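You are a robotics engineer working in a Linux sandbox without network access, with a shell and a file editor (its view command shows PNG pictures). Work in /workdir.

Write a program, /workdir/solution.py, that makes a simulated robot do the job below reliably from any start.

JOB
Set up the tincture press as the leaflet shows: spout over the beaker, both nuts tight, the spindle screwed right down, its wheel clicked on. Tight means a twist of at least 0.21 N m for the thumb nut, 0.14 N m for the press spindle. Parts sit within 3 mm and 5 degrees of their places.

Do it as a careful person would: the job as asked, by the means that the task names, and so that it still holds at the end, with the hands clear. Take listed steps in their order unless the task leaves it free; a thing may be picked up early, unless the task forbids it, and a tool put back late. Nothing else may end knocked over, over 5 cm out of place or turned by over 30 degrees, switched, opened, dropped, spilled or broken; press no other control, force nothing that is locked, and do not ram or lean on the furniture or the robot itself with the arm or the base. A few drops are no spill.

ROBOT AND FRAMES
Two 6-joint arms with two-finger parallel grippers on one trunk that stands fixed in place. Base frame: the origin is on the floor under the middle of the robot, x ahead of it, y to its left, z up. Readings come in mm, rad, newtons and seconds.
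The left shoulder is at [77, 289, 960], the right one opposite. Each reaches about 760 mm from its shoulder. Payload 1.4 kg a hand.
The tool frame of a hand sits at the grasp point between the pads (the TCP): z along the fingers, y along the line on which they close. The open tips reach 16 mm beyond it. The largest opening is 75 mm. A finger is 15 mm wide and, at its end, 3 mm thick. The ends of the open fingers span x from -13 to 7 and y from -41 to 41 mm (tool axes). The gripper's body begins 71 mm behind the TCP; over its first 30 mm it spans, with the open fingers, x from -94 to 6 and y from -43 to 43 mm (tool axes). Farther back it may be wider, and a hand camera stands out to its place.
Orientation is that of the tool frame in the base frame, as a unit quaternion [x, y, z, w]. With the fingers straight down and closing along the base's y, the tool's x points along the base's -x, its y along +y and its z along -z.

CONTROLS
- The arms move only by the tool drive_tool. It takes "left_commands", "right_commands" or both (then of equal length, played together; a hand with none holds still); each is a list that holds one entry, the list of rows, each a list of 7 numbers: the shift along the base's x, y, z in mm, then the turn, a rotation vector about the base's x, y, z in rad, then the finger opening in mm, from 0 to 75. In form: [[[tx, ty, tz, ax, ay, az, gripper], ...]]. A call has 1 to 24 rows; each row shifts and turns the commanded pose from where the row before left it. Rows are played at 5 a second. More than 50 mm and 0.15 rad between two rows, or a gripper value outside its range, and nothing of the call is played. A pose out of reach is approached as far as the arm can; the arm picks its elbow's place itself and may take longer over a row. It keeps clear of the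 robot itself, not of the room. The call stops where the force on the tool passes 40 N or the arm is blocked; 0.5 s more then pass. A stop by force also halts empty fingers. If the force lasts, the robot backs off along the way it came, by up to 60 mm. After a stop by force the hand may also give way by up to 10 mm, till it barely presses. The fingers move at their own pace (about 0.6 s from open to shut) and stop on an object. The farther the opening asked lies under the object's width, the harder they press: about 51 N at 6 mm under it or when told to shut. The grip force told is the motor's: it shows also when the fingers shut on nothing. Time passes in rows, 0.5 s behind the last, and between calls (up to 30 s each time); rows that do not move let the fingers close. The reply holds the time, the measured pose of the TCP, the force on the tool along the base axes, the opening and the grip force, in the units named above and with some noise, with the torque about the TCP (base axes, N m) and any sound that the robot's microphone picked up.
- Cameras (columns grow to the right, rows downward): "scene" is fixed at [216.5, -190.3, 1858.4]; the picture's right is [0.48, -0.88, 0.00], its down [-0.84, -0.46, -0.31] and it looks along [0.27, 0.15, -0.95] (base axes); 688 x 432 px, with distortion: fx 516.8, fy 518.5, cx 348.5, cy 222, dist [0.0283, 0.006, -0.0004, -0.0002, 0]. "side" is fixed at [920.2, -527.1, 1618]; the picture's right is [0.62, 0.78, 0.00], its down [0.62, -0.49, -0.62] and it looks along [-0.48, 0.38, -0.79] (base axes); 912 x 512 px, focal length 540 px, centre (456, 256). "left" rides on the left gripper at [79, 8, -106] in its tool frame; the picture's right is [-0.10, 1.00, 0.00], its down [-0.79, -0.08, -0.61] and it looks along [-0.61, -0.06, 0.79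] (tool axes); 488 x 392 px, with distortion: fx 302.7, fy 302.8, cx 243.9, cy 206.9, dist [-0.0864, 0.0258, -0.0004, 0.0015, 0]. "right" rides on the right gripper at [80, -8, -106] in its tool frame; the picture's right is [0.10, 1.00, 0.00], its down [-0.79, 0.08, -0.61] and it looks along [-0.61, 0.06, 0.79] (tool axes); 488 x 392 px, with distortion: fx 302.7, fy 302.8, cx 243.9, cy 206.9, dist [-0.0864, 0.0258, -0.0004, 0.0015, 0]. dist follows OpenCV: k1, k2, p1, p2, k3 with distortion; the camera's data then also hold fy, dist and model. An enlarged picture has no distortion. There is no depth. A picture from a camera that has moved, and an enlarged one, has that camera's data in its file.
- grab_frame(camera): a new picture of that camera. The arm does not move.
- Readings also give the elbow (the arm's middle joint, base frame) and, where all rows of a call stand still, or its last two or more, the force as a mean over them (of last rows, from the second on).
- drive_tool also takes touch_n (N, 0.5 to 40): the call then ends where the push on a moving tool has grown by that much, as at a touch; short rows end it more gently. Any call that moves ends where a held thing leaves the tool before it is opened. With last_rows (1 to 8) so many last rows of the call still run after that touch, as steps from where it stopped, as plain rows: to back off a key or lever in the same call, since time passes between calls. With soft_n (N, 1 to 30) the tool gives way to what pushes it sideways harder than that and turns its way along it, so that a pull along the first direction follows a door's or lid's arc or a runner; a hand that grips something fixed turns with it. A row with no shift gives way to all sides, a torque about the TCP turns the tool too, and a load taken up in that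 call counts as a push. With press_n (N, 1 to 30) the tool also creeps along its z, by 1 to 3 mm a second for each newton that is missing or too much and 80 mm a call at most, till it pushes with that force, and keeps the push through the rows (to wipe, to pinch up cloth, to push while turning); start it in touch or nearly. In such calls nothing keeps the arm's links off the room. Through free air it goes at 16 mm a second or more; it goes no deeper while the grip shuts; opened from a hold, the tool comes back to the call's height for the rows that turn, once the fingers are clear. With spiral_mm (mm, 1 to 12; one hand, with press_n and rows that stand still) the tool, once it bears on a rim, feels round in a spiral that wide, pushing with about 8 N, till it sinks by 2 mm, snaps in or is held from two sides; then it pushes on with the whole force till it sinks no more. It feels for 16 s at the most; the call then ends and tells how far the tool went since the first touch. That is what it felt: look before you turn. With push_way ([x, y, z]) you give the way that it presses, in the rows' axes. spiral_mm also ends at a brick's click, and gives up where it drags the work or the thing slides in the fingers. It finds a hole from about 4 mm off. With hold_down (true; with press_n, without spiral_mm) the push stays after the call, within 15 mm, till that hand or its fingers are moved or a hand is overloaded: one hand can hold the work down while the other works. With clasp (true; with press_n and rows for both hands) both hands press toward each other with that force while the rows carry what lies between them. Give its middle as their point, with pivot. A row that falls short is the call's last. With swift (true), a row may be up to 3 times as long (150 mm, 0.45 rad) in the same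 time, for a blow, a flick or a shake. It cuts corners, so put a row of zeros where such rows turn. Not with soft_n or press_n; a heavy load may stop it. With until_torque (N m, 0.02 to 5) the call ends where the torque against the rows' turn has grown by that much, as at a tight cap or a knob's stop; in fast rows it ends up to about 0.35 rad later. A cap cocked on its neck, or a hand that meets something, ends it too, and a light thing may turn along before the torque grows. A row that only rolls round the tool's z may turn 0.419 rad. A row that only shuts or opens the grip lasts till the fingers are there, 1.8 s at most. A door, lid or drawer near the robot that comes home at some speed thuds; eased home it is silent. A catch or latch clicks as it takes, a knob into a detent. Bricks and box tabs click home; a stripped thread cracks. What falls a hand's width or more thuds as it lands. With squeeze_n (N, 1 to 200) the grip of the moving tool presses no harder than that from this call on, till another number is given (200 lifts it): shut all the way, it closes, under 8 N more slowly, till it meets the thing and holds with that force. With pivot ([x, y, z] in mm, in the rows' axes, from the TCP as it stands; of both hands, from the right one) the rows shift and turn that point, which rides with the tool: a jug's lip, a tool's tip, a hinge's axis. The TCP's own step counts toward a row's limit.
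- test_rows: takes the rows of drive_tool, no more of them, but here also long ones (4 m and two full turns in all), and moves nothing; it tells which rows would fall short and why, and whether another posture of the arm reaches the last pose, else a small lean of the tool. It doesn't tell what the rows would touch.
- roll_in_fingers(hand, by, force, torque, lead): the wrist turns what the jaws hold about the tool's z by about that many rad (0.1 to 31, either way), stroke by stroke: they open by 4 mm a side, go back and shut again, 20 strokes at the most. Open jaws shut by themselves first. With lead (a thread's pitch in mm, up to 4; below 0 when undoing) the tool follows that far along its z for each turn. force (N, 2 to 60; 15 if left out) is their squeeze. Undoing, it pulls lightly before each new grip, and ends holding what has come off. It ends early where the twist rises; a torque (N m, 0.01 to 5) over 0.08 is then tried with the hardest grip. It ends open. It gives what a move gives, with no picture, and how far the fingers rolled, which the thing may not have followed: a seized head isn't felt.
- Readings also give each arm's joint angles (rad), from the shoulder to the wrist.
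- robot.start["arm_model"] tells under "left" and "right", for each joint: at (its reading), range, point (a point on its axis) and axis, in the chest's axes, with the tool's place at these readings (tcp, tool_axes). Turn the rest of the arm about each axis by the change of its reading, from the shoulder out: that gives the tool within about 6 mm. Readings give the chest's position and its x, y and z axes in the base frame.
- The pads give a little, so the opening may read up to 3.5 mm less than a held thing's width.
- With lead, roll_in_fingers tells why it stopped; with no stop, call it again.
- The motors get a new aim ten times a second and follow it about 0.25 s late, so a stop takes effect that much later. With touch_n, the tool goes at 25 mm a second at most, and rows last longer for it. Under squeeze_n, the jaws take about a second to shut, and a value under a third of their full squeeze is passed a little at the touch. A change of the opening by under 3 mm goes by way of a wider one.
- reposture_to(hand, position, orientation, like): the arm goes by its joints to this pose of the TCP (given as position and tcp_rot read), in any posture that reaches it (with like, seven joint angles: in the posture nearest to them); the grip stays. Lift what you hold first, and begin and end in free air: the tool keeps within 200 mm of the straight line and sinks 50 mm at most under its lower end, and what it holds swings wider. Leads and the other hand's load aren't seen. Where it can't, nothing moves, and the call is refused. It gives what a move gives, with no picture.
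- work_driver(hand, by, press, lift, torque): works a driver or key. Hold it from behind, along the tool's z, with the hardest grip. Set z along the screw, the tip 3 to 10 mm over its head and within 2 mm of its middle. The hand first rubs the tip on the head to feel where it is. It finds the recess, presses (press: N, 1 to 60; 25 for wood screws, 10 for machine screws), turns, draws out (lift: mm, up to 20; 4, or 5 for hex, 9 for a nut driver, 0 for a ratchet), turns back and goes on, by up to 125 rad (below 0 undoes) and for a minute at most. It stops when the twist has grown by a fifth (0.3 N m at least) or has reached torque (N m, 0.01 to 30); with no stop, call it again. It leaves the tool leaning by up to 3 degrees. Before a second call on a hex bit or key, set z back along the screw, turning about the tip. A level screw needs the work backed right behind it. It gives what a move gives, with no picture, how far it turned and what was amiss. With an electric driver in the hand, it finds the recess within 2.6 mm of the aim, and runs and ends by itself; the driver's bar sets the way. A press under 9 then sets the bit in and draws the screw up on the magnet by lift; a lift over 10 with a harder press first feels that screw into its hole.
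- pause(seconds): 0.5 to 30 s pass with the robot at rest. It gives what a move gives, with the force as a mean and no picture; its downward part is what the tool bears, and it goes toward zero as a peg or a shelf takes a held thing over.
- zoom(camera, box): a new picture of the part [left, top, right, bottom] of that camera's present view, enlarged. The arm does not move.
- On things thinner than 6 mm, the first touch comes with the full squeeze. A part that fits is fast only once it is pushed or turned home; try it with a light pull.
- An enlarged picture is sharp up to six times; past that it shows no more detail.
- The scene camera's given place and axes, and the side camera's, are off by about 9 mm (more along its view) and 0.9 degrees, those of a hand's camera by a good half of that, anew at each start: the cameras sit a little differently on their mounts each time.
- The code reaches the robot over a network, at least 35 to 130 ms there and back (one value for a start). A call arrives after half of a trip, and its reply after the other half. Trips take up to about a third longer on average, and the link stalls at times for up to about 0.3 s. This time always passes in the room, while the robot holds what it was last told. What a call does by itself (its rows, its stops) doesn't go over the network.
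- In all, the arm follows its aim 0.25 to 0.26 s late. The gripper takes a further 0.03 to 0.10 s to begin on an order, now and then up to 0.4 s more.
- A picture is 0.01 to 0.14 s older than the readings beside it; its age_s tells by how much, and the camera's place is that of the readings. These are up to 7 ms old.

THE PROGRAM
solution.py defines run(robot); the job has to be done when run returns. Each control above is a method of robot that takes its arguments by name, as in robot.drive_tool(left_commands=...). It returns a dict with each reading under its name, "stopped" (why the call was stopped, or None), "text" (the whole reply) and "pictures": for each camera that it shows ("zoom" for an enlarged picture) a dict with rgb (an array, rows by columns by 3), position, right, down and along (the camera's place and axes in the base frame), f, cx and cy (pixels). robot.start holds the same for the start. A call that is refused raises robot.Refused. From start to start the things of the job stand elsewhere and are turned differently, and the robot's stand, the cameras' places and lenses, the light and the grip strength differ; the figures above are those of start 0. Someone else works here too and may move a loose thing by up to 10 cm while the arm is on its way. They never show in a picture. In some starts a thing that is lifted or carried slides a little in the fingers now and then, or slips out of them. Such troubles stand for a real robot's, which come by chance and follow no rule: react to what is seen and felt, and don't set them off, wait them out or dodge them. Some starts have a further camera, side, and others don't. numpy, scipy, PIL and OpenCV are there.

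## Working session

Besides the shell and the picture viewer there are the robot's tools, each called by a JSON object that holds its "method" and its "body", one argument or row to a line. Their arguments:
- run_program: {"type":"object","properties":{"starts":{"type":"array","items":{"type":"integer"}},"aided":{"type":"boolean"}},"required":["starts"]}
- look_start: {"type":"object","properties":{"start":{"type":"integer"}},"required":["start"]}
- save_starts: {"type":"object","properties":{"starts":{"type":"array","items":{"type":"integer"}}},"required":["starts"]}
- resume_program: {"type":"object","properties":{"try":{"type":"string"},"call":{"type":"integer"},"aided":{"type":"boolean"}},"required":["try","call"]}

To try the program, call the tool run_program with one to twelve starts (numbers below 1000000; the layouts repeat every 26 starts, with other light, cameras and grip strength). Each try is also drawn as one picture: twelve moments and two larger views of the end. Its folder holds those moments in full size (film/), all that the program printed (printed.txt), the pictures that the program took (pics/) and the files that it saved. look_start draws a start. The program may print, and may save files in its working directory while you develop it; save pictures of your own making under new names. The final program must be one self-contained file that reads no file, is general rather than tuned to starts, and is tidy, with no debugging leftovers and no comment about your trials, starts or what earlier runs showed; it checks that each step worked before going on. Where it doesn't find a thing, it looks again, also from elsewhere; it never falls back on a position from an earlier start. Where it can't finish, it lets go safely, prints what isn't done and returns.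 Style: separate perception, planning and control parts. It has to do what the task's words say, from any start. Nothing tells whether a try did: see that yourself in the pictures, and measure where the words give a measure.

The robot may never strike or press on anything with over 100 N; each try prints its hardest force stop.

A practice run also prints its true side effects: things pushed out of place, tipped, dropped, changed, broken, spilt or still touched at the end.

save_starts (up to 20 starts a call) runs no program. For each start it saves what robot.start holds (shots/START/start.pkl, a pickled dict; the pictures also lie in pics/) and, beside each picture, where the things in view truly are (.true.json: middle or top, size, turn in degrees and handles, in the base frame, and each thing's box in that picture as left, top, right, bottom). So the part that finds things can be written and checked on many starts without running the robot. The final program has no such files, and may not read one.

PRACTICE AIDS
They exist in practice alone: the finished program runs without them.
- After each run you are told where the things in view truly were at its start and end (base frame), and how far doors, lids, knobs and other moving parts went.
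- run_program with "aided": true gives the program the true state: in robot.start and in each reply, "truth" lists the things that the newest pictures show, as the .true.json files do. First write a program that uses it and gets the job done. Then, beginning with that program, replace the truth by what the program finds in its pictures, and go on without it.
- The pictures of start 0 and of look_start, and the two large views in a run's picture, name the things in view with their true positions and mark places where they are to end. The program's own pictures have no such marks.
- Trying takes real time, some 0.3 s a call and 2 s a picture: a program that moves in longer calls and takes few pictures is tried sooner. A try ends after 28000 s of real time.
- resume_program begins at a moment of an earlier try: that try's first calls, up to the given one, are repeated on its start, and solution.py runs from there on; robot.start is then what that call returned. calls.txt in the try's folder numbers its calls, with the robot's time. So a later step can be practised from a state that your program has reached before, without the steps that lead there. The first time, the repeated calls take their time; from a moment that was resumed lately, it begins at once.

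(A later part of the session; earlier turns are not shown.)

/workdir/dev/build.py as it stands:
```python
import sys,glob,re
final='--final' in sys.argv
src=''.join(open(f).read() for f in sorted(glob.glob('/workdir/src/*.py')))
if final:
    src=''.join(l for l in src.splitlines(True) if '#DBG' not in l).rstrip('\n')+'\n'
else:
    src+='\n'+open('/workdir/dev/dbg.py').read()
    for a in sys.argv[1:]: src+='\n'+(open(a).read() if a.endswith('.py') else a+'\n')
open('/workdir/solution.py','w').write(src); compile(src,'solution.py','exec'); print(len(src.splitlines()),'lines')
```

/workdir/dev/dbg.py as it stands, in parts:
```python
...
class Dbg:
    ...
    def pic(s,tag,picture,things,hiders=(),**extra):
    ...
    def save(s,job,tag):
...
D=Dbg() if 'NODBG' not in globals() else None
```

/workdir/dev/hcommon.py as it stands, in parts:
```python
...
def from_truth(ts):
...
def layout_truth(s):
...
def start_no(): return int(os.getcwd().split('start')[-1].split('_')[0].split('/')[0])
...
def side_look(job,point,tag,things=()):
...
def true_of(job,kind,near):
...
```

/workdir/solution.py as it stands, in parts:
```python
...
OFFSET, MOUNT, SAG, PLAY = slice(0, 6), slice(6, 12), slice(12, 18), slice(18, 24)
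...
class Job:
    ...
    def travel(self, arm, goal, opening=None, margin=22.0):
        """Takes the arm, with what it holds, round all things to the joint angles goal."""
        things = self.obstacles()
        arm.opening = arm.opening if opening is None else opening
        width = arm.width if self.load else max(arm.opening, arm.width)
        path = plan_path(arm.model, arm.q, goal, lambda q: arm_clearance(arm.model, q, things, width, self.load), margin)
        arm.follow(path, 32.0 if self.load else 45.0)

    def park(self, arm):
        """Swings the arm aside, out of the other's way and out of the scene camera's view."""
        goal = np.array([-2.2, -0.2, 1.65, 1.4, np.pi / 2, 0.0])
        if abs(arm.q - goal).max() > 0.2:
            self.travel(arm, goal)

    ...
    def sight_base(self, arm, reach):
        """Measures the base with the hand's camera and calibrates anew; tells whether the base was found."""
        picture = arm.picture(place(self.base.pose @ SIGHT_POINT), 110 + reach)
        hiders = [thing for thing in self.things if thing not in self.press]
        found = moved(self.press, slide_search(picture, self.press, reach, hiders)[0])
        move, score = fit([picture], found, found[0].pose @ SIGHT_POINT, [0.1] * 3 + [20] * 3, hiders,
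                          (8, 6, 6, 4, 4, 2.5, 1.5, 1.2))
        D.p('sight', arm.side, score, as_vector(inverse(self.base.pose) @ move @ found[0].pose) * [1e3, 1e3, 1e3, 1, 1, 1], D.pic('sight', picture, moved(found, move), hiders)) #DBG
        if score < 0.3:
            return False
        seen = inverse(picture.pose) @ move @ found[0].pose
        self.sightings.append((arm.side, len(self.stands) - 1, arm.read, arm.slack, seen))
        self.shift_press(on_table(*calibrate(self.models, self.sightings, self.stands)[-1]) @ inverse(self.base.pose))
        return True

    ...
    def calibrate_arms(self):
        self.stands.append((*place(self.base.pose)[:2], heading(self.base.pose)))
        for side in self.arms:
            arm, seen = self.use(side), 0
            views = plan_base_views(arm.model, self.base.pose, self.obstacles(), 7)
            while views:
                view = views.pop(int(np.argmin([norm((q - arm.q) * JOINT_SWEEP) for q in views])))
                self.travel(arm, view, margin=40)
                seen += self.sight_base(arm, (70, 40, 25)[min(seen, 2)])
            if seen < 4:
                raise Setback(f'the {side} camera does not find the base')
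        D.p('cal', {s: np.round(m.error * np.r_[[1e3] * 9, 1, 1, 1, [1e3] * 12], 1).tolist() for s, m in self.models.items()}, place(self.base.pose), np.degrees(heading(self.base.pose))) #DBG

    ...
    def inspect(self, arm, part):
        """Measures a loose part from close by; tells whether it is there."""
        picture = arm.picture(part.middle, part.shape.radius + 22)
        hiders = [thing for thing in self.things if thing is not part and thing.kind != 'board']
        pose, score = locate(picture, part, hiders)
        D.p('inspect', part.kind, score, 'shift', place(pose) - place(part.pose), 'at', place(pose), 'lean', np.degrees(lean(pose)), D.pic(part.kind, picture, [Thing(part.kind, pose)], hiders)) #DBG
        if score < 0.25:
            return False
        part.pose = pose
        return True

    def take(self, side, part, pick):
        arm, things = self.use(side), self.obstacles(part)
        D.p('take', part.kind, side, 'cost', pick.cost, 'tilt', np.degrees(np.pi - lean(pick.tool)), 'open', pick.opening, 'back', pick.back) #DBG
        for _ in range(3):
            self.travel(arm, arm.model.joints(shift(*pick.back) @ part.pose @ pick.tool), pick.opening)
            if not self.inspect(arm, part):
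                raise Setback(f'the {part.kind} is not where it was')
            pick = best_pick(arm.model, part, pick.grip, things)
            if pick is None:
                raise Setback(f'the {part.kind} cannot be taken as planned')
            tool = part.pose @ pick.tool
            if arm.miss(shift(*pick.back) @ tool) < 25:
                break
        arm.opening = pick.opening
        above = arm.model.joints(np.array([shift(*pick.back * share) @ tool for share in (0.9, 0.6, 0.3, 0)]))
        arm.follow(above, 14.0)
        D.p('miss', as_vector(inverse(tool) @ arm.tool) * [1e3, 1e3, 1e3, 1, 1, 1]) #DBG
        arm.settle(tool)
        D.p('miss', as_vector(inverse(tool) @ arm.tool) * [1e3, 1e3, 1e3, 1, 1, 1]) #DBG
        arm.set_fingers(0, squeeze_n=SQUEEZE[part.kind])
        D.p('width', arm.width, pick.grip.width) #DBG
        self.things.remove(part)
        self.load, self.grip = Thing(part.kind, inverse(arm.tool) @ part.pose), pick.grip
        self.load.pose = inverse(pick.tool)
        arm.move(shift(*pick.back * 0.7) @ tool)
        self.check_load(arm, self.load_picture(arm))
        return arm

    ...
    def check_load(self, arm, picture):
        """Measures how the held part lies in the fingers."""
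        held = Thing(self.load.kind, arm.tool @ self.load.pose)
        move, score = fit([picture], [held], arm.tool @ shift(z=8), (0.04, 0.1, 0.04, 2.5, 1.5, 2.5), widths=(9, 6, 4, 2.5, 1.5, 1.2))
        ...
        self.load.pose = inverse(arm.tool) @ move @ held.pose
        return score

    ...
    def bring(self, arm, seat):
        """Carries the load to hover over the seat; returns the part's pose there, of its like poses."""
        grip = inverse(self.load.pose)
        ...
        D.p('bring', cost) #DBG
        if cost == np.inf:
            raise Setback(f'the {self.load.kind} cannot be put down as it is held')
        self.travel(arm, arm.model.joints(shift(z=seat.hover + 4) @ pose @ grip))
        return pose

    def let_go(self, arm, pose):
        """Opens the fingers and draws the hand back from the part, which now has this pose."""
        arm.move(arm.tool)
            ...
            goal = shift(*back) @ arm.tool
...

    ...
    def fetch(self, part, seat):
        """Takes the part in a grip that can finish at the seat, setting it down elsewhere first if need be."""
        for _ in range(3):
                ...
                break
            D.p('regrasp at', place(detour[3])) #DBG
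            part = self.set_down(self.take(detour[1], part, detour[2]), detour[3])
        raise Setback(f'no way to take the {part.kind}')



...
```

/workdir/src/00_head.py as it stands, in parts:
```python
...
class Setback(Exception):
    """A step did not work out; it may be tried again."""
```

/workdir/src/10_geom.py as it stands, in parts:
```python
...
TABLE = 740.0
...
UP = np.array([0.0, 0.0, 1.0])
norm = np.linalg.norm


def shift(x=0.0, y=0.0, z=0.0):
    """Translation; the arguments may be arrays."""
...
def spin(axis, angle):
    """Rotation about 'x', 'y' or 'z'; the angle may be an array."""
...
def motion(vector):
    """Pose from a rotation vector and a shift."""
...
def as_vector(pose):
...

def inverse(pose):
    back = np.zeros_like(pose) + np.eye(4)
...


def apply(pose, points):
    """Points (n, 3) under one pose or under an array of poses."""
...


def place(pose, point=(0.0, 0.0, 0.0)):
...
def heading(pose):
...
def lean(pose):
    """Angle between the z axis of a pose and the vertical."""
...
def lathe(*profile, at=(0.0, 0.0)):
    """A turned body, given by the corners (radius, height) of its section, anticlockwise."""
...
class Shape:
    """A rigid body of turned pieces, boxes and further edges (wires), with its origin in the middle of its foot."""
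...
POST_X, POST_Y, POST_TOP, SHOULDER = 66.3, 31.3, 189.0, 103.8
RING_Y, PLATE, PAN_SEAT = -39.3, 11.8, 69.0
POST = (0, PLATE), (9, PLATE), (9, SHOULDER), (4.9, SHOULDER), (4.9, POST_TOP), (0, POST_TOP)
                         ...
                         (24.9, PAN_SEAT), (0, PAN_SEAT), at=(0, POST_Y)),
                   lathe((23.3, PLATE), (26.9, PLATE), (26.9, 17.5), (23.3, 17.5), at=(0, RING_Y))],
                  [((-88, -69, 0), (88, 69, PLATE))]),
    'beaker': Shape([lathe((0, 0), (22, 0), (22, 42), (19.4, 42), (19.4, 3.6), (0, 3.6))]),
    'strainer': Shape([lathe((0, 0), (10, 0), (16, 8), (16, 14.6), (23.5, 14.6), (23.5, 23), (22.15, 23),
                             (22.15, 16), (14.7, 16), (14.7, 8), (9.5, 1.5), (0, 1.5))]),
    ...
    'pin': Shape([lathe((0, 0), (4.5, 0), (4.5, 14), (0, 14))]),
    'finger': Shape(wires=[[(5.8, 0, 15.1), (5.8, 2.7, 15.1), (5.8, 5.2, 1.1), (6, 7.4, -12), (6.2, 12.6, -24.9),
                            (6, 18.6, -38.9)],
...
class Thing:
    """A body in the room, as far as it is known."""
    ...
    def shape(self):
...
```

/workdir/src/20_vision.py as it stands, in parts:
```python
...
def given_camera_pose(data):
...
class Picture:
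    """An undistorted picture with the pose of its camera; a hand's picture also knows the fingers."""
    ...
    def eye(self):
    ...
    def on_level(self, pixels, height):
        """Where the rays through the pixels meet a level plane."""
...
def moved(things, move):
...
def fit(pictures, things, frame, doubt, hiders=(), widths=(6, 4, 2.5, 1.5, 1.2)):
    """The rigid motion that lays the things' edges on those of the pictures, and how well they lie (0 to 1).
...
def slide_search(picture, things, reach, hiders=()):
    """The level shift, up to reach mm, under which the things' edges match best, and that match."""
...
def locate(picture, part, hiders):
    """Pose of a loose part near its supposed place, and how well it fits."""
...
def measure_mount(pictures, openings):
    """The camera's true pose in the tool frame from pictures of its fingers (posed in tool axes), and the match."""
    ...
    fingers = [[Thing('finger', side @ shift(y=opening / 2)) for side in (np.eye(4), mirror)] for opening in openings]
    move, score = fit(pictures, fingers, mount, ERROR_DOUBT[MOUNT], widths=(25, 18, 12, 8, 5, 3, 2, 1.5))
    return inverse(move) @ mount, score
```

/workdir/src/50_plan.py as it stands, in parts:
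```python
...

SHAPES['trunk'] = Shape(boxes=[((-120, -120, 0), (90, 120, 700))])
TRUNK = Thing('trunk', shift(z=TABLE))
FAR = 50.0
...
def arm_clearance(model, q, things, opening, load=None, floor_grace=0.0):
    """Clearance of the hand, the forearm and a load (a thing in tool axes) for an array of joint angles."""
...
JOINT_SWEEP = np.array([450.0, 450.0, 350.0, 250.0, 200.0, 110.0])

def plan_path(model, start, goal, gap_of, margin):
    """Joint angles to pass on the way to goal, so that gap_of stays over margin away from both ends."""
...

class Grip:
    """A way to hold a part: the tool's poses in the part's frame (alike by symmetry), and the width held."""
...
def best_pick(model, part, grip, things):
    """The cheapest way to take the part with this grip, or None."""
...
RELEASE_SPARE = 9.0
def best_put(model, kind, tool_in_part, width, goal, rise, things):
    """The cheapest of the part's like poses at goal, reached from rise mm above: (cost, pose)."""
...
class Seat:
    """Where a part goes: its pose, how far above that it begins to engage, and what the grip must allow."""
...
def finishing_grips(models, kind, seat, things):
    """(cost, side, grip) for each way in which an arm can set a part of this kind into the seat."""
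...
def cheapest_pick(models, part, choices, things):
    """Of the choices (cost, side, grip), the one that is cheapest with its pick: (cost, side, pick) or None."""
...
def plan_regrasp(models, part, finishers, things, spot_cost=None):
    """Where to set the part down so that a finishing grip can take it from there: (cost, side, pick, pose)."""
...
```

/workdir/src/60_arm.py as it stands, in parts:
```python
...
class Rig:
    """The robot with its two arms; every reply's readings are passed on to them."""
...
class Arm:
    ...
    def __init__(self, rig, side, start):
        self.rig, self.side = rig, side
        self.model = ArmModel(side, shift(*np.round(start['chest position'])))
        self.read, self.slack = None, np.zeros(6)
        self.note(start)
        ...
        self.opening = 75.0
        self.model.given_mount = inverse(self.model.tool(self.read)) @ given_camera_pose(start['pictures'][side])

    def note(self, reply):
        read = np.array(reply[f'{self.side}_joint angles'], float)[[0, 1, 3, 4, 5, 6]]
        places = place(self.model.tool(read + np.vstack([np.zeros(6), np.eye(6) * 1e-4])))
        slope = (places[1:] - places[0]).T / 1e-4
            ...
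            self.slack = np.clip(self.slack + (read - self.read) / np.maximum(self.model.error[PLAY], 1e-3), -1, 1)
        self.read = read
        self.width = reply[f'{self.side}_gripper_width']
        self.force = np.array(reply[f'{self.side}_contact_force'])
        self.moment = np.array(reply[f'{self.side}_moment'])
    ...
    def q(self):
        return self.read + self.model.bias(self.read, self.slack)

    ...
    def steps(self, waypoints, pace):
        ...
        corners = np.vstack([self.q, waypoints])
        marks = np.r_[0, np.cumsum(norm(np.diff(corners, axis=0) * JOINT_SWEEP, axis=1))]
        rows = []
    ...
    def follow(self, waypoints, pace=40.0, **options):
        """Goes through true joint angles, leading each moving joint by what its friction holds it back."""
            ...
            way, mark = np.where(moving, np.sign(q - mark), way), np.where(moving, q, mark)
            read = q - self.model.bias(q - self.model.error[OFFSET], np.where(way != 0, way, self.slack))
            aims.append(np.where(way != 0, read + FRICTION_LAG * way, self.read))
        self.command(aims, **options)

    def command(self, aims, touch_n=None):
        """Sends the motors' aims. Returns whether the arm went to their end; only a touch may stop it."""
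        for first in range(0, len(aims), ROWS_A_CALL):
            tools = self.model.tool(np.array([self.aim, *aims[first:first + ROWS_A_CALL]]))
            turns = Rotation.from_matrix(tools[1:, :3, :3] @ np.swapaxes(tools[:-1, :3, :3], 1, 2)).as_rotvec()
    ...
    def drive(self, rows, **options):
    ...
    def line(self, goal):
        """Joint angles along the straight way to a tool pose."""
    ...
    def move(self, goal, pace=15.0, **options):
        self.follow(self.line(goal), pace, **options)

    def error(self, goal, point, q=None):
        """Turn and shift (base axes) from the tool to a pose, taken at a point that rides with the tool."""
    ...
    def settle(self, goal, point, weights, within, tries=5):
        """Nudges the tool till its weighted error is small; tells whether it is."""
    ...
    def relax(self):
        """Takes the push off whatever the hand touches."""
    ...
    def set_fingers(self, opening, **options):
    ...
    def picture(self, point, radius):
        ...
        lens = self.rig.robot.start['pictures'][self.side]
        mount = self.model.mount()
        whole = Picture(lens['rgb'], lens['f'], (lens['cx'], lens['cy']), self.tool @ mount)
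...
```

View /tmp/m.png

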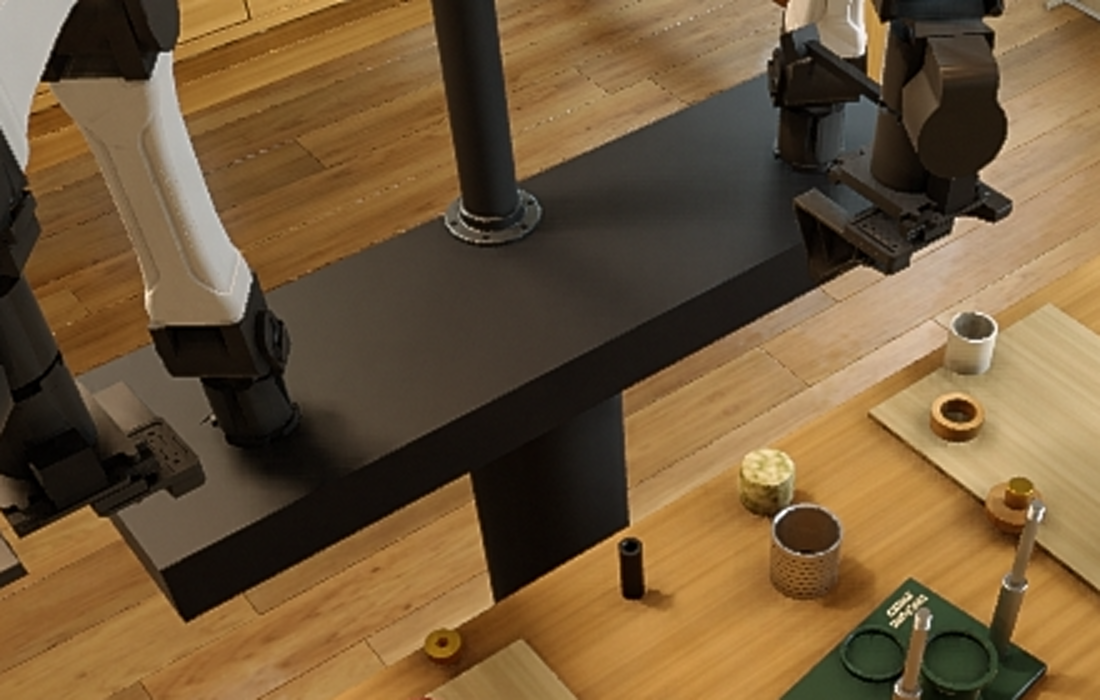

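```bash
cd /workdir && cat > /tmp/a.py <<'E'
exec(open('/workdir/dev/ld.py').read().split("if __name__")[0])
st=pickle.load(open('shots/0/start.pkl','rb')); d=st['pictures']['side']; w=Picture(d['rgb'],d['f'],(d['cx'],d['cy']),given_camera_pose(d))
px=np.array([(165,568),(800,255),(252,425),(812,155),(492,212),(740,78),(100,372)])/2.5+[180,0]
for z in (840,850,860): print(z,w.on_level(px,z).round(0)[:,:2].tolist())
print(w.on_level(np.array([(185,620)])/2.5+[180,0],790))
E
python3 /tmp/a.py
python3 - <<'E'
import re
p='/workdir/src/10_geom.py'; s=open(p).read()
a=s.index('def inverse(pose):'); b=s.index('def apply(')
s=s[:a]+s[b:]
s=s.replace("norm = np.linalg.norm\n","norm, inverse = np.linalg.norm, np.linalg.inv\n")
open(p,'w').write(s)
E
cat > src/40_kin.py <<'E'
# ======================================================================================
# Planning: the arm's model and its calibration
# ======================================================================================

JOINT_RANGE = np.array([[-2.583, -1.536, 0.035, -1.536, 0.035, -2.059], [3.019, 2.059, 3.054, 1.536, 3.107, 2.059]])
UPPER_ARM, FOREARM_BACK, FOREARM, WRIST, HAND = 264.0, 60.0, 245.0, 74.0, (44.0, 0.0, 166.3)
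SHOULDER_HEIGHT = 960.0

# What is calibrated: the joints' offsets, their sag for each N m and their play, the seat of the hand
# and that of the arm (each a turn and a shift), and the lengths of three links.
OFFSET, SAG, PLAY, FLANGE, ROOT, LENGTH = (slice(first, first + 6) for first in range(0, 36, 6))
USUAL_ERROR = np.r_[np.zeros(6), np.array([0, 0.8, 1.5, 6, 5, 0, 2.5, 0, 0, 0, 1, 1]) / 1000, np.zeros(15)]
ERROR_DOUBT = np.r_[0.02, 0.03, 0.03, 0.04, 0.06, 0.06, np.array([0, 1.5, 2, 4, 4, 0, 1, 0, 0, 0, 1, 1]) / 1000,
                    0.004, 0.004, 0, 1.5, 1.5, 2.5, 0.005, 0.012, 0, 5, 3, 2, 1.5, 1.5, 1.5]
FITTED = np.diag(ERROR_DOUBT)[ERROR_DOUBT > 0]


class ArmModel:
    """Kinematics of one arm with a given error, and the place of the camera on its hand."""

    def __init__(self, side, error, mount=None):
        self.side, self.error, self.mount = side, error, mount
        self.sign = 1 if side == 'right' else -1
        self.root = shift(60, -300 * self.sign, SHOULDER_HEIGHT) @ motion(error[ROOT])
        self.flange = spin('x', -self.sign * np.pi / 2) @ shift(*HAND) @ motion(error[FLANGE])
        self.upper_arm, self.forearm, self.wrist = error[LENGTH] + (UPPER_ARM, FOREARM, WRIST)

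    def with_error(self, error):
        return ArmModel(self.side, error, self.mount)

    def links(self, q):
        """Frames at the shoulder, the elbow, the two wrist joints and the tool."""
        q = np.moveaxis(np.asarray(q), -1, 0)
        shoulder = self.root @ spin('z', self.sign * q[0]) @ shift(20) @ spin('y', q[1])
        elbow = shoulder @ shift(z=self.upper_arm) @ spin('y', q[2])
        pitch = elbow @ shift(-FOREARM_BACK, 0, self.forearm) @ spin('y', q[3])
        wrist = pitch @ shift(z=self.wrist) @ spin('x', self.sign * q[4])
        return shoulder, elbow, pitch, wrist, wrist @ spin('y', q[5]) @ self.flange

    def tool(self, q):
        return self.links(q)[-1]

    def joints(self, tool):
        """Joint angles for tool poses; not a number where the arm is too short."""
        local = inverse(self.root) @ tool @ inverse(self.flange)
        x, y, z = np.moveaxis(local[..., :3, 3], -1, 0)
        azimuth = np.arctan2(y, x)
        local = spin('z', -azimuth) @ local
        roll_axis = local[..., :3, 1] * self.sign
        swing = np.arccos(np.clip(self.sign * roll_axis[..., 1], -1, 1))
        pitch = np.arctan2(roll_axis[..., 0], roll_axis[..., 2]) % (2 * np.pi)
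        rest = spin('x', -self.sign * swing) @ spin('y', -pitch) @ local
        roll = np.arctan2(-rest[..., 2, 0], rest[..., 0, 0])
        out, up = np.hypot(x, y) - 20 - self.wrist * np.sin(pitch), z - self.wrist * np.cos(pitch)
        upper, lower = self.upper_arm, np.hypot(FOREARM_BACK, self.forearm)
        cosine = (out ** 2 + up ** 2 - upper ** 2 - lower ** 2) / (2 * upper * lower)
        bend = np.arccos(np.where(abs(cosine) < 1, cosine, np.nan))
        lift = np.arctan2(out, up) - np.arctan2(lower * np.sin(bend), upper + lower * cosine)
        elbow = bend + np.arctan2(FOREARM_BACK, self.forearm)
        return np.stack([self.sign * azimuth, lift, elbow, pitch - lift - elbow, swing, roll], -1)

    def room(self, q):
        """How far true joint angles are from the ends of their ranges and from the stretched elbow."""
        read = q - self.error[OFFSET]
        room = np.minimum(read - JOINT_RANGE[0], JOINT_RANGE[1] - read)
        room[..., 2] = np.minimum(room[..., 2], (read[..., 2] - 0.45) / 2)
        room[..., 4] = (room[..., 4] - 0.3) / 2
        return np.nan_to_num(room, nan=-1.0).min(-1)

    def load(self, q):
        """Rough torque of the arm's weight on each joint, N m."""
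        shoulder, elbow, pitch, wrist, tool = self.links(q)
        masses = ((1.2, (place(shoulder) + place(elbow)) / 2), (0.9, (place(elbow) + place(pitch)) / 2),
                  (0.45, place(wrist)), (0.8, place(tool, (-44, 0, -110))))
        axes = shoulder[..., :3, 1], elbow[..., :3, 1], pitch[..., :3, 1], self.sign * wrist[..., :3, 0]
        torque = np.zeros(np.shape(q))
        for k, (frame, axis) in enumerate(zip((shoulder, elbow, pitch, wrist), axes)):
            moment = sum(mass * (where - place(frame)) for mass, where in masses[k:])
            torque[..., k + 1] = (np.cross(moment, -9.81e-3 * UP) * axis).sum(-1)
        return torque

    def bias(self, load, slack):
        """True minus read joint angles; slack (-1 to 1) tells which way each joint last took up its play."""
        return self.error[OFFSET] + self.error[SAG] * load - self.error[PLAY] * slack

    def balls(self, q):
        """Centres and radii of balls round the wrist and the forearm."""
        _, elbow, pitch, wrist, _ = (place(frame) for frame in self.links(q))
        centres = [wrist, (wrist + pitch) / 2] + [pitch + (elbow - pitch) * t for t in (0, 0.25, 0.5, 0.75, 1)]
        return np.stack(centres, -2), np.full(7, 48.0)


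SIGHT_DOUBT = np.array([0.004, 0.004, 0.004, 1.0, 1.0, 1.0])
SIGHT_POINT = shift(0, 0, 70)


def sighting_errors(model, base, read, load, slack, base_in_camera):
    """How far the base, as a camera saw it, lies from its supposed pose, in units of the usual scatter."""
    seen = model.tool(read + model.bias(load, slack)) @ model.mount @ base_in_camera
    return as_vector(inverse(base @ SIGHT_POINT) @ seen @ SIGHT_POINT) / SIGHT_DOUBT


def on_table(x, y, yaw):
    return shift(x, y, TABLE) @ spin('z', yaw)


def calibrate(models, sightings, stands):
    """Fits the arms' errors and the base's stands to all sightings of the base.

    A sighting is (side, number of the stand, read joints, load, slack, base in camera); stands holds the
    first guess (x, y, yaw) of each place where the base stood. Returns the new models and stands.
    """
    count = len(FITTED)
    guess, stand_doubt = np.array(stands), np.array([25.0, 25.0, 0.1])
    columns = {side: [np.array(column) for column in zip(*[s[1:] for s in sightings if s[0] == side])]
               for side in models}

    def unpack(x):
        errors = USUAL_ERROR + x[:2 * count].reshape(2, count) @ FITTED
        return ({side: models[side].with_error(error) for side, error in zip(models, errors)},
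                guess + x[2 * count:].reshape(-1, 3) * stand_doubt)

    def residuals(x):
        trials, places = unpack(x)
        rows = [x]
        for side, model in trials.items():
            if columns[side]:
                stand, *seen = columns[side]
                off = sighting_errors(model, on_table(*places[stand].T), *seen).ravel()
                rows.append(off / (1 + (off / 2) ** 2) ** 0.25)
        return np.concatenate(rows)

    start = [np.linalg.pinv(FITTED.T) @ (model.error - USUAL_ERROR) for model in models.values()]
    return unpack(least_squares(residuals, np.r_[np.ravel(start), np.zeros(guess.size)], method='lm', ftol=1e-3).x)


E
python3 - <<'E'
p='/workdir/src/50_plan.py'; s=open(p).read()
s=s.replace("SHAPES['trunk'] = Shape(boxes=[((-120, -120, 0), (90, 120, 700))])\nTRUNK = Thing('trunk', shift(z=TABLE))","TRUNK = Thing('trunk', np.eye(4))")
a=s.index('def plan_path('); b=s.index('class Grip:')
s=s[:a]+'''def sweep(a, b):
    """A measure of the way between two postures, roughly in mm."""
    return norm((a - b) * JOINT_SWEEP, axis=-1)


def via_postures(model, start, goal):
    """Postures over, between and behind two others, through which a path may lead."""
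    vias = []
    for q in (start, (start + goal) / 2, goal):
        tool = model.tool(q)
        inward = (place(model.root) - place(tool)) * [1, 1, 0]
        for rise, pull in itertools.product((0, 30, 60, 110, 170, 240), (0, 50, 120)):
            vias.append(model.joints(shift(*(rise * UP + pull * inward / norm(inward))) @ tool))
        for rise, back in itertools.product((0, 40), (40, 90)):
            vias.append(model.joints(shift(z=rise) @ tool @ shift(z=-back)))
        for posture in ((-0.2, 1.7, 1.3), (0.1, 1.2, 1.2), (-0.5, 1.6, 1.3), (-0.2, 1.3, 1.0)):
            vias.append(np.r_[q[0], posture, np.pi / 2, q[5]])
    vias = np.array(vias)
    return vias[model.room(vias) > 0.03]


def plan_path(model, start, goal, gap_of, margin):
    """Joint angles to pass on the way to goal, so that gap_of stays over margin, or failing that over less."""
    ends = np.array([start, goal])
    end_places, end_gaps = place(model.tool(ends)), gap_of(ends)
    nodes = np.vstack([ends, via_postures(model, start, goal)])
    lengths = sweep(nodes[:, None], nodes) + 30

    @cache
    def kept(first, last):
        """The margin that the straight way between two nodes keeps; near the two ends less is asked."""
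        a, b = nodes[first], nodes[last]
        q = a + (b - a) * np.linspace(0, 1, 2 + int(sweep(a, b) / 14))[:, None]
        away = norm(place(model.tool(q))[:, None] - end_places, axis=-1)
        gaps = gap_of(q)
        return gaps[gaps < (end_gaps - 2 + 0.2 * np.maximum(away - 15, 0)).min(1)].min(initial=FAR)

    if kept(0, 1) >= margin:
        return [goal]
    node_gaps = gap_of(nodes)
    for least in (margin, margin * 0.6, 8.0, 4.0):
        usable = {1, *np.flatnonzero(node_gaps >= min(least, end_gaps.min() + 3))}
        queue, done = [(0.0, 0.0, 0, ())], set()
        while queue:
            _, length, node, route = heapq.heappop(queue)
            if node in done or (route and kept(route[-1], node) < least):
                continue
            if node == 1:
                return list(nodes[[*route[1:], 1]])
            done.add(node)
            for other in usable - done:
                total = length + lengths[node, other]
                heapq.heappush(queue, (total + lengths[other, 1] * (other != 1), total, other, (*route, node)))
    raise Setback('there is no free way for the arm')


def plan_base_views(model, base, things, count):
    """Postures from which to look at the base, chosen so that they tell the most about the arm's errors."""
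    random = np.random.default_rng(0)
    target = place(base @ SIGHT_POINT)
    away = target - place(model.root)
    yaw, roll, tilt, distance = random.uniform((-1.5, -0.5, -0.2, 230), (1.5, 0.5, 1.1, 380), (3000, 4)).T
    tools = spin('z', np.arctan2(-away[1], -away[0]) + yaw) @ spin('x', roll) @ spin('y', np.pi + tilt)
    tools[:, :3, 3] = target - place(tools @ model.mount @ shift(0, -0.3 * distance, distance))
    q = model.joints(tools)
    q = q[model.room(q) > 0.12][:300]
    q = q[arm_clearance(model, q, things, 75) >= FAR - 5]
    load, slack = model.load(q), random.choice([-1.0, 1.0], q.shape)
    seen = q, load, slack, inverse(model.tool(q + model.bias(load, slack)) @ model.mount) @ base
    columns = [sighting_errors(model.with_error(model.error + 0.01 * step), base, *seen) for step in FITTED]
    columns += [sighting_errors(model, base @ step, *seen) for step in (shift(x=0.25), shift(y=0.25), spin('z', 0.001))]
    jacobians = np.stack(columns, -1) * 100
    gains = np.swapaxes(jacobians, 1, 2) @ jacobians
    known, chosen = np.eye(len(columns)), []
    for _ in range(min(count, len(q))):
        chosen.append(np.linalg.slogdet(known + gains)[1].argmax())
        known += gains[chosen[-1]]
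    return list(q[chosen])


'''+s[b:]
open(p,'w').write(s)
p='/workdir/src/10_geom.py'; s=open(p).read()
s=s.replace("    'finger': Shape(","    'trunk': Shape([lathe((0, 850), (35, 850), (35, 1800), (0, 1800), at=(-45, 0))],\n                   [((-110, -400, 785), (150, 400, 850))]),\n    'finger': Shape(")
open(p,'w').write(s)
p='/workdir/src/20_vision.py'; s=open(p).read()
s=s.replace("ERROR_DOUBT[MOUNT]","[0.007] * 3 + [3, 3, 8]")
open(p,'w').write(s)
E
```

```text
840 [[143.0, -416.0], [155.0, 220.0], [42.0, -291.0], [38.0, 339.0], [-83.0, 32.0], [-120.0, 376.0], [-100.0, -362.0]]
850 [[153.0, -418.0], [164.0, 210.0], [53.0, -294.0], [50.0, 328.0], [-70.0, 24.0], [-106.0, 365.0], [-87.0, -364.0]]
860 [[163.0, -419.0], [174.0, 200.0], [65.0, -297.0], [61.0, 317.0], [-57.0, 17.0], [-93.0, 353.0], [-74.0, -366.0]]
[[ 153.54 -420.72  790.  ]]
```

```bash
cd /workdir && python3 - <<'E'
p='/workdir/src/10_geom.py'; s=open(p).read()
s=s.replace("lathe((0, 850), (35, 850), (35, 1800), (0, 1800), at=(-45, 0))","lathe((0, 860), (35, 860), (35, 1800), (0, 1800), at=(-60, 0))").replace("((-110, -400, 785), (150, 400, 850))","((-100, -415, 790), (162, 415, 858))")
s=s.replace("RING_Y, PLATE, PAN_SEAT = -39.3, 11.8, 69.0","RING_Y, PLATE, BEAKER_SEAT, PAN_SEAT = -39.3, 11.8, 14.0, 69.0")
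s=s.replace("lathe((23.3, PLATE), (26.9, PLATE), (26.9, 17.5), (23.3, 17.5), at=(0, RING_Y))]","lathe((23.3, PLATE), (26.9, PLATE), (26.9, 17.5), (23.3, 17.5), at=(0, RING_Y))]")
open(p,'w').write(s)
p='/workdir/src/60_arm.py'; s=open(p).read()
s=s.replace("""        self.model = ArmModel(side, shift(*np.round(start['chest position'])))
""","""        self.nominal = ArmModel(side, 0 * USUAL_ERROR)
        self.model = ArmModel(side, USUAL_ERROR)
""")
s=s.replace("self.model.given_mount = inverse(self.model.tool(self.read)) @ given_camera_pose(start['pictures'][side])","self.model.mount = inverse(self.nominal.tool(self.read)) @ given_camera_pose(start['pictures'][side])")
s=s.replace("places = place(self.model.tool(read + np.vstack","places = place(self.nominal.tool(read + np.vstack")
s=s.replace("""        self.read = read
""","""        self.read = read
        self.torques = self.model.load(read + self.model.error[OFFSET])
""")
s=s.replace("self.model.bias(self.read, self.slack)","self.model.bias(self.torques, self.slack)")
s=s.replace("self.model.bias(q - self.model.error[OFFSET], np.where","self.model.bias(self.model.load(q), np.where")
s=s.replace("tools = self.model.tool(np.array([self.aim,","tools = self.nominal.tool(np.array([self.aim,")
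s=s.replace("np.cumsum(norm(np.diff(corners, axis=0) * JOINT_SWEEP, axis=1))","np.cumsum(sweep(corners[1:], corners[:-1]))")
s=s.replace("mount = self.model.mount()","mount = self.model.mount")
s=s.replace("""        self.command(aims, **options)

    def command""","""        return self.command(aims, **options)

    def command""")
s=s.replace("        self.follow(self.line(goal), pace, **options)","        return self.follow(self.line(goal), pace, **options)")
open(p,'w').write(s)
E
cat > src/70_job.py <<'E'
# ======================================================================================
# Control: the skills and the job
# ======================================================================================

SQUEEZE = {'beaker': 25, 'strainer': 18, 'pan': 45, 'basket': 25, 'pouch': 20, 'ram': 30, 'sleeve': 30, 'bar': 50,
           'nut': 30, 'spindle': 30, 'wheel': 40}
MM = np.array([1e3, 1e3, 1e3, 1, 1, 1]) #DBG


class Job:
    def __init__(self, robot):
        self.rig = Rig(robot)
        self.arms = self.rig.arms
        self.things, self.press, self.base = [], [], None
        self.sightings, self.stands = [], []
        self.load = self.grip = None

    def state(self): #DBG
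        return dict(things=[(t.kind, t.pose) for t in self.things], press=[self.things.index(t) for t in self.press], sightings=self.sightings, stands=self.stands, #DBG
                    arms={s: (a.model.error, a.model.mount, a.slack, a.aim, a.opening) for s, a in self.arms.items()}, #DBG
                    load=self.load and (self.load.kind, self.load.pose), grip=self.grip and (self.grip.tools, self.grip.width, self.grip.cost)) #DBG

    @property
    def models(self):
        return {side: arm.model for side, arm in self.arms.items()}

    def obstacles(self, *left_out):
        return [thing for thing in self.things if thing not in left_out] + [TRUNK]

    # ---- getting about

    def travel(self, arm, goal, opening=None, margin=22.0):
        """Takes the arm, with what it holds, round all things to the joint angles goal."""
        things = self.obstacles()
        arm.opening = arm.opening if opening is None else opening
        width = arm.width if self.load else max(arm.opening, arm.width)
        path = plan_path(arm.model, arm.q, goal, lambda q: arm_clearance(arm.model, q, things, width, self.load), margin)
        arm.follow(path, 32.0 if self.load else 45.0)

    def park(self, arm):
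        """Swings the arm aside, out of the other's way and out of the scene camera's view."""
        goal = np.array([-2.2, -0.2, 1.65, 1.4, np.pi / 2, 0.0])
        if abs(arm.q - goal).max() > 0.2:
            self.travel(arm, goal)

    def use(self, side):
        for arm in self.arms.values():
            if arm.side != side:
                self.park(arm)
        return self.arms[side]

    # ---- calibration

    def calibrate_mount(self, arm):
        """Measures where the hand's camera sits, from pictures of the fingers."""
        pictures, openings = [], []
        for opening in (30, 75):
            arm.set_fingers(opening)
            picture = arm.picture(place(arm.tool), 45)
            picture.pose, picture.mount = arm.model.mount, None
            pictures.append(picture)
            openings.append(arm.width)
        mount, score = measure_mount(pictures, openings)
        D.p('mount', arm.side, score, as_vector(inverse(arm.model.mount) @ mount) * MM) #DBG
        if score > 0.45:
            arm.model.mount = mount
        return score > 0.45

    def sight_base(self, arm, reach):
        """Measures the base with the hand's camera and calibrates anew; tells whether the base was found."""
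        picture = arm.picture(place(self.base.pose @ SIGHT_POINT), 110 + reach)
        hiders = [thing for thing in self.things if thing not in self.press]
        found = moved(self.press, slide_search(picture, self.press, reach, hiders)[0])
        move, score = fit([picture], found, found[0].pose @ SIGHT_POINT, [0.1] * 3 + [20] * 3, hiders,
                          (8, 6, 6, 4, 4, 2.5, 1.5, 1.2))
        D.p('sight', arm.side, score, as_vector(inverse(self.base.pose) @ move @ found[0].pose) * MM, D.pic('sight', picture, moved(found, move), hiders)) #DBG
        if score < 0.3:
            return False
        seen = inverse(picture.pose) @ move @ found[0].pose
        self.sightings.append((arm.side, len(self.stands) - 1, arm.read, arm.torques, arm.slack, seen))
        models, stands = calibrate(self.models, self.sightings, self.stands)
        for side, model in models.items():
            self.arms[side].model = model
        self.shift_press(on_table(*stands[-1]) @ inverse(self.base.pose))
        return True

    def shift_press(self, move):
        for thing in self.press:
            thing.pose = move @ thing.pose

    def calibrate_arm(self, side):
        arm, seen = self.use(side), 0
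        self.calibrate_mount(arm)
        views = plan_base_views(arm.model, self.base.pose, self.obstacles(), 7)
        while views:
            view = views.pop(int(sweep(np.array(views), arm.q).argmin()))
            self.travel(arm, view, margin=40)
            seen += self.sight_base(arm, (70, 40, 25)[min(seen, 2)])
        D.p('cal', side, np.round(arm.model.error * np.r_[[1e3] * 18, MM, MM, 1, 1, 1], 1).tolist(), place(self.base.pose), np.degrees(heading(self.base.pose))) #DBG
        if seen < 4:
            raise Setback(f'the {side} camera does not find the base')

    # ---- taking

    def inspect(self, arm, part):
        """Measures a loose part from close by; tells whether it is there."""
        picture = arm.picture(part.middle, part.shape.radius + 22)
        hiders = [thing for thing in self.things if thing is not part and thing.kind != 'board']
        pose, score = locate(picture, part, hiders)
        D.p('inspect', part.kind, score, 'shift', place(pose) - place(part.pose), 'at', place(pose), 'lean', np.degrees(lean(pose)), D.pic(part.kind, picture, [Thing(part.kind, pose)], hiders)) #DBG
        if score < 0.25:
            return False
        part.pose = pose
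        return True

    def take(self, side, part, pick):
        arm, things = self.use(side), self.obstacles(part)
        D.p('take', part.kind, side, 'cost', pick.cost, 'tilt', np.degrees(np.pi - lean(pick.tool)), 'open', pick.opening, 'back', pick.back) #DBG
        for _ in range(3):
            self.travel(arm, arm.model.joints(shift(*pick.back) @ part.pose @ pick.tool), pick.opening)
            if not self.inspect(arm, part):
                raise Setback(f'the {part.kind} is not where it was')
            pick = best_pick(arm.model, part, pick.grip, things)
            if pick is None:
                raise Setback(f'the {part.kind} cannot be taken as planned')
            tool = part.pose @ pick.tool
            if norm(arm.error(shift(*pick.back) @ tool, (0, 0, 0)) * [100, 100, 100, 1, 1, 1]) < 25:
                break
        arm.opening = pick.opening
        arm.follow(arm.model.joints(np.array([shift(*pick.back * share) @ tool for share in (0.9, 0.6, 0.3, 0)])), 14.0)
        arm.settle(tool, (0, 0, 10), np.array([20, 20, 20, 0.7, 0.7, 1]), 1.2)
        arm.set_fingers(0, squeeze_n=SQUEEZE[part.kind])
        D.p('width', arm.width, pick.grip.width) #DBG
        self.things.remove(part)
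        self.load, self.grip = Thing(part.kind, inverse(pick.tool)), pick.grip
        arm.move(shift(*pick.back * 0.7) @ tool)
        self.check_load(arm, self.load_picture(arm))
        return arm

    def load_picture(self, arm):
        return arm.picture(place(arm.tool @ self.load.pose, self.load.shape.middle), self.load.shape.radius + 12)

    def check_load(self, arm, picture):
        """Measures how the held part lies in the fingers."""
        held = Thing(self.load.kind, arm.tool @ self.load.pose)
        move, score = fit([picture], [held], arm.tool @ shift(z=8), (0.04, 0.1, 0.04, 2.5, 1.5, 2.5), widths=(9, 6, 4, 2.5, 1.5, 1.2))
        D.p('load', score, as_vector(inverse(arm.tool @ shift(z=8)) @ move @ arm.tool @ shift(z=8)) * MM, 'w', arm.width, D.pic('load', picture, moved([held], move))) #DBG
        self.load.pose = inverse(arm.tool) @ move @ held.pose
        return score

    # ---- putting

    def bring(self, arm, seat):
        """Carries the load to hover over the seat; returns the part's pose there, of its like poses."""
        grip = inverse(self.load.pose)
        cost, pose = best_put(arm.model, self.load.kind, grip, self.grip.width, seat.pose, seat.hover + 4, self.obstacles())
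        D.p('bring', cost) #DBG
        if cost == np.inf:
            raise Setback(f'the {self.load.kind} cannot be put down as it is held')
        self.travel(arm, arm.model.joints(shift(z=seat.hover + 4) @ pose @ grip))
        return pose

    def let_go(self, arm, pose):
        """Opens the fingers and draws the hand back from the part, which now has this pose."""
        arm.relax()
        arm.set_fingers(self.grip.width + RELEASE_SPARE)
        part, self.load = Thing(self.load.kind, pose), None
        for back in (35 * UP, -40 * arm.tool[:3, 2], 22 * UP):
            goal = shift(*back) @ arm.tool
            if arm.model.room(arm.model.joints(goal[None]))[0] > 0.02:
                arm.move(goal)
                break
        self.things.append(part)
        return part

    def set_down(self, arm, pose):
        pose = self.bring(arm, Seat(pose))
        self.check_load(arm, self.load_picture(arm))
        arm.move(shift(z=-3) @ pose @ inverse(self.load.pose), 6.0)
        D.p('down', place(arm.tool @ self.load.pose) - place(pose)) #DBG
        return self.let_go(arm, pose)

    def sight_seat(self, arm, pose):
        """Measures the load and the press in the same pictures; returns the pose on the press as this arm has it."""
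        held = Thing(self.load.kind, arm.tool @ self.load.pose)
        close = arm.picture(held.middle - 8 * UP, held.shape.radius + 20)
        self.check_load(arm, close)
        held.pose = arm.tool @ self.load.pose
        wide = arm.picture(held.middle, 500)
        move, score = fit([close, wide], self.press, pose, [0.008] * 3 + [2.5] * 3, [held], (9, 6, 4, 2.5, 1.5, 1.2))
        D.p('seat', score, 'drift', as_vector(inverse(pose) @ move @ pose) * MM, 'off', as_vector(inverse(move @ pose) @ held.pose) * MM, D.pic('close', close, moved(self.press, move) + [held]), D.pic('wide', wide, moved(self.press, move) + [held])) #DBG
        return move @ pose

    def fetch(self, part, seat):
        """Takes the part in a grip that can finish at the seat, setting it down elsewhere first if need be."""
        for _ in range(3):
            things = self.obstacles(part)
            finishers = finishing_grips(self.models, part.kind, seat, things)
            direct = cheapest_pick(self.models, part, finishers, things)
            if direct:
                return self.take(direct[1], part, direct[2])
            detour = plan_regrasp(self.models, part, finishers, things)
            if not detour:
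                break
            D.p('regrasp at', place(detour[3])) #DBG
            part = self.set_down(self.take(detour[1], part, detour[2]), detour[3])
        raise Setback(f'no way to take the {part.kind}')


E
sed -i 's/a.model.error,a.model.given_mount,a.slack,a.aim,a.opening=st\[.arms.\]\[s\]/e,m,a.slack,a.aim,a.opening=st["arms"][s]; a.model=ArmModel(s,e,m)/' dev/hcommon.py
cat > dev/h1.py <<'E'
def run(robot):
  try:
    job=Job(robot); job.things=from_truth(layout_truth(start_no())); job.base=[t for t in job.things if t.kind=='base'][0]; job.press=[job.base]
    job.stands.append((*place(job.base.pose)[:2], heading(job.base.pose)))
    for s in ('right','left'): job.calibrate_arm(s)
    D.save(job,'cal')
    B=lambda x,y,z: job.base.pose@shift(x,y,z)
    for kind,xyz,entry in [('beaker',(0,RING_Y,14),3.5),('strainer',(0,RING_Y,41.4),14.6),('pan',(0,POST_Y,69),6),('basket',(0,POST_Y,78),14),('pouch',(0,POST_Y,104),30),('ram',(0,POST_Y,124),10),
        ('sleeve',(POST_X,POST_Y,SHOULDER),85.2),('sleeve',(-POST_X,POST_Y,SHOULDER),85.2),('bar',(0,POST_Y,161.8),27.2)]:
        part=[t for t in job.things if t.kind==kind and t not in job.press][0]; seat=Seat(B(*xyz),entry)
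        arm=job.fetch(part,seat); pose=job.bring(arm,seat); local=job.sight_seat(arm,pose)
        off=lambda: as_vector(inverse(local)@arm.tool@job.load.pose)*MM
        W=np.array([25,25,80 if kind=='bar' else 10,1,1,.4]); foot=place(job.load.pose)
        arm.move(shift(z=entry+4)@local@inverse(job.load.pose),6.0)
        arm.settle(shift(z=entry+4)@local@inverse(job.load.pose),foot,W,0.6)
        local=job.sight_seat(arm,pose); foot=place(job.load.pose)
        arm.settle(shift(z=entry+4)@local@inverse(job.load.pose),foot,W,0.6)
        side_look(job,place(local)+[0,0,entry+15],'hover '+kind)
        for z in ([entry-6] if entry>12 else [])+[-3]:
            arm.move(shift(z=z)@local@inverse(job.load.pose),6.0)
            D.p('descent',z,off(),arm.force)
            if off()[5]>entry-2.5:
                D.save(job,'stuck')
                r=arm.drive([[0.]*6+[0.]]*2,press_n=6,spiral_mm=5,push_way=[0,0,-1]); D.p('spiral',r['text'][:400],off()); arm.aim=arm.read.copy()
        part=job.let_go(arm,pose if kind!='pouch' else B(0,POST_Y,80)); job.press.append(part)
        side_look(job,part.middle,'set '+kind); D.p('TRUE',true_of(job,kind,part.middle),'want',part.middle); D.save(job,kind)
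  except Exception: D.p(traceback.format_exc())
  print(D.n,D.t,time.time()-D.t0,D.tc)
E
python3 dev/build.py dev/hcommon.py dev/h1.py; grep -n "def restore" -A5 dev/hcommon.py | cut -c1-200
```

```text
1382 lines
19:def restore(job,path):
20-    st=pickle.load(open(path,'rb')); job.things=[Thing(k,p) for k,p in st['things']]; job.press=[job.things[i] for i in st['press']]; job.base=job.press[0]
21-    job.sightings,job.stands=st['sightings'],st['stands']
22-    for s,a in job.arms.items(): e,m,a.slack,a.aim,a.opening=st["arms"][s]; a.model=ArmModel(s,e,m)
23-    job.load=st['load'] and Thing(*st['load']); job.grip=st['grip'] and Grip(*st['grip']); D.n=int(path.split('ck_')[-1][:-4])
24-    for k,v in st.get('extra',{}).items(): setattr(job,k,v)
```

{"method": "run_program", "body": {
  "starts": [1],
  "aided": true
}}

```text
start 1: the program ran to its end; ended at 479 s after 311 calls; force stops 0; side effects: none; picture: runs/016_start1/film.png
truly, at the start (base frame, mm): press base middle [314.0, 43.0, 834.0], turned -83.0 degrees; porcelain beaker middle [360.0, 198.0, 769.0], turned -25.0 degrees; little strainer middle [293.0, -99.0, 751.0], turned -165.0 degrees; drip pan middle [497.0, 83.0, 751.0], turned -68.0 degrees; punched basket middle [300.0, 411.0, 776.0], turned -38.0 degrees; herb pouch middle [661.0, 271.0, 762.0], turned 147.0 degrees; wooden ram middle [440.0, 228.0, 765.0], turned -147.0 degrees; spacer sleeve middle [525.0, -300.0, 777.0], turned 72.0 degrees; spacer sleeve middle [454.0, -437.0, 769.0], turned 147.0 degrees; cross bar middle [468.0, -112.0, 750.0], turned -2.0 degrees; thumb nut middle [266.0, -217.0, 756.0], turned -41.0 degrees; thumb nut middle [368.0, -283.0, 756.0], turned 99.0 degrees; press spindle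 middle [547.0, -416.0, 781.0], turned 165.0 degrees; hand wheel middle [257.0, -351.0, 760.0], turned -80.0 degrees; screw parts board middle [411.0, -290.0, 756.0], turned -91.0 degrees; basket parts board middle [421.0, 321.0, 752.0], turned -90.0 degrees
truly, at the end (base frame, mm): press base middle [314.0, 43.0, 834.0], turned -83.0 degrees; porcelain beaker middle [275.0, 37.0, 775.0], turned -128.0 degrees; little strainer middle [274.0, 38.0, 793.0], turned -158.0 degrees; drip pan middle [332.0, 46.0, 822.0], turned -84.0 degrees; punched basket middle [344.0, 48.0, 848.0], turned -145.0 degrees; herb pouch middle [651.0, 253.0, 764.0], turned 101.0 degrees; wooden ram middle [344.0, 48.0, 837.0], turned -159.0 degrees; spacer sleeve middle [352.0, -19.0, 873.0], turned 108.0 degrees; spacer sleeve middle [337.0, 112.0, 873.0], turned -117.0 degrees; cross bar middle [290.0, -144.0, 761.0], turned -123.0 degrees; thumb nut middle [270.0, -222.0, 756.0], turned -40.0 degrees; thumb nut middle [366.0, -286.0, 756.0], turned 99.0 degrees; press spindle middle [544.0, -421.0, 781.0], turned 165.0 degrees; hand wheel middle [255.0, -353.0, 760.0], turned -81.0 degrees; basket parts board middle [421.0, 321.0, 752.0], turned -90.0 degrees; screw parts board middle [409.0, -294.0, 756.0], turned -92.0 degrees
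311 478.8 929.8853385448456 {'drive_tool': 218, 'zoom': 93}
```

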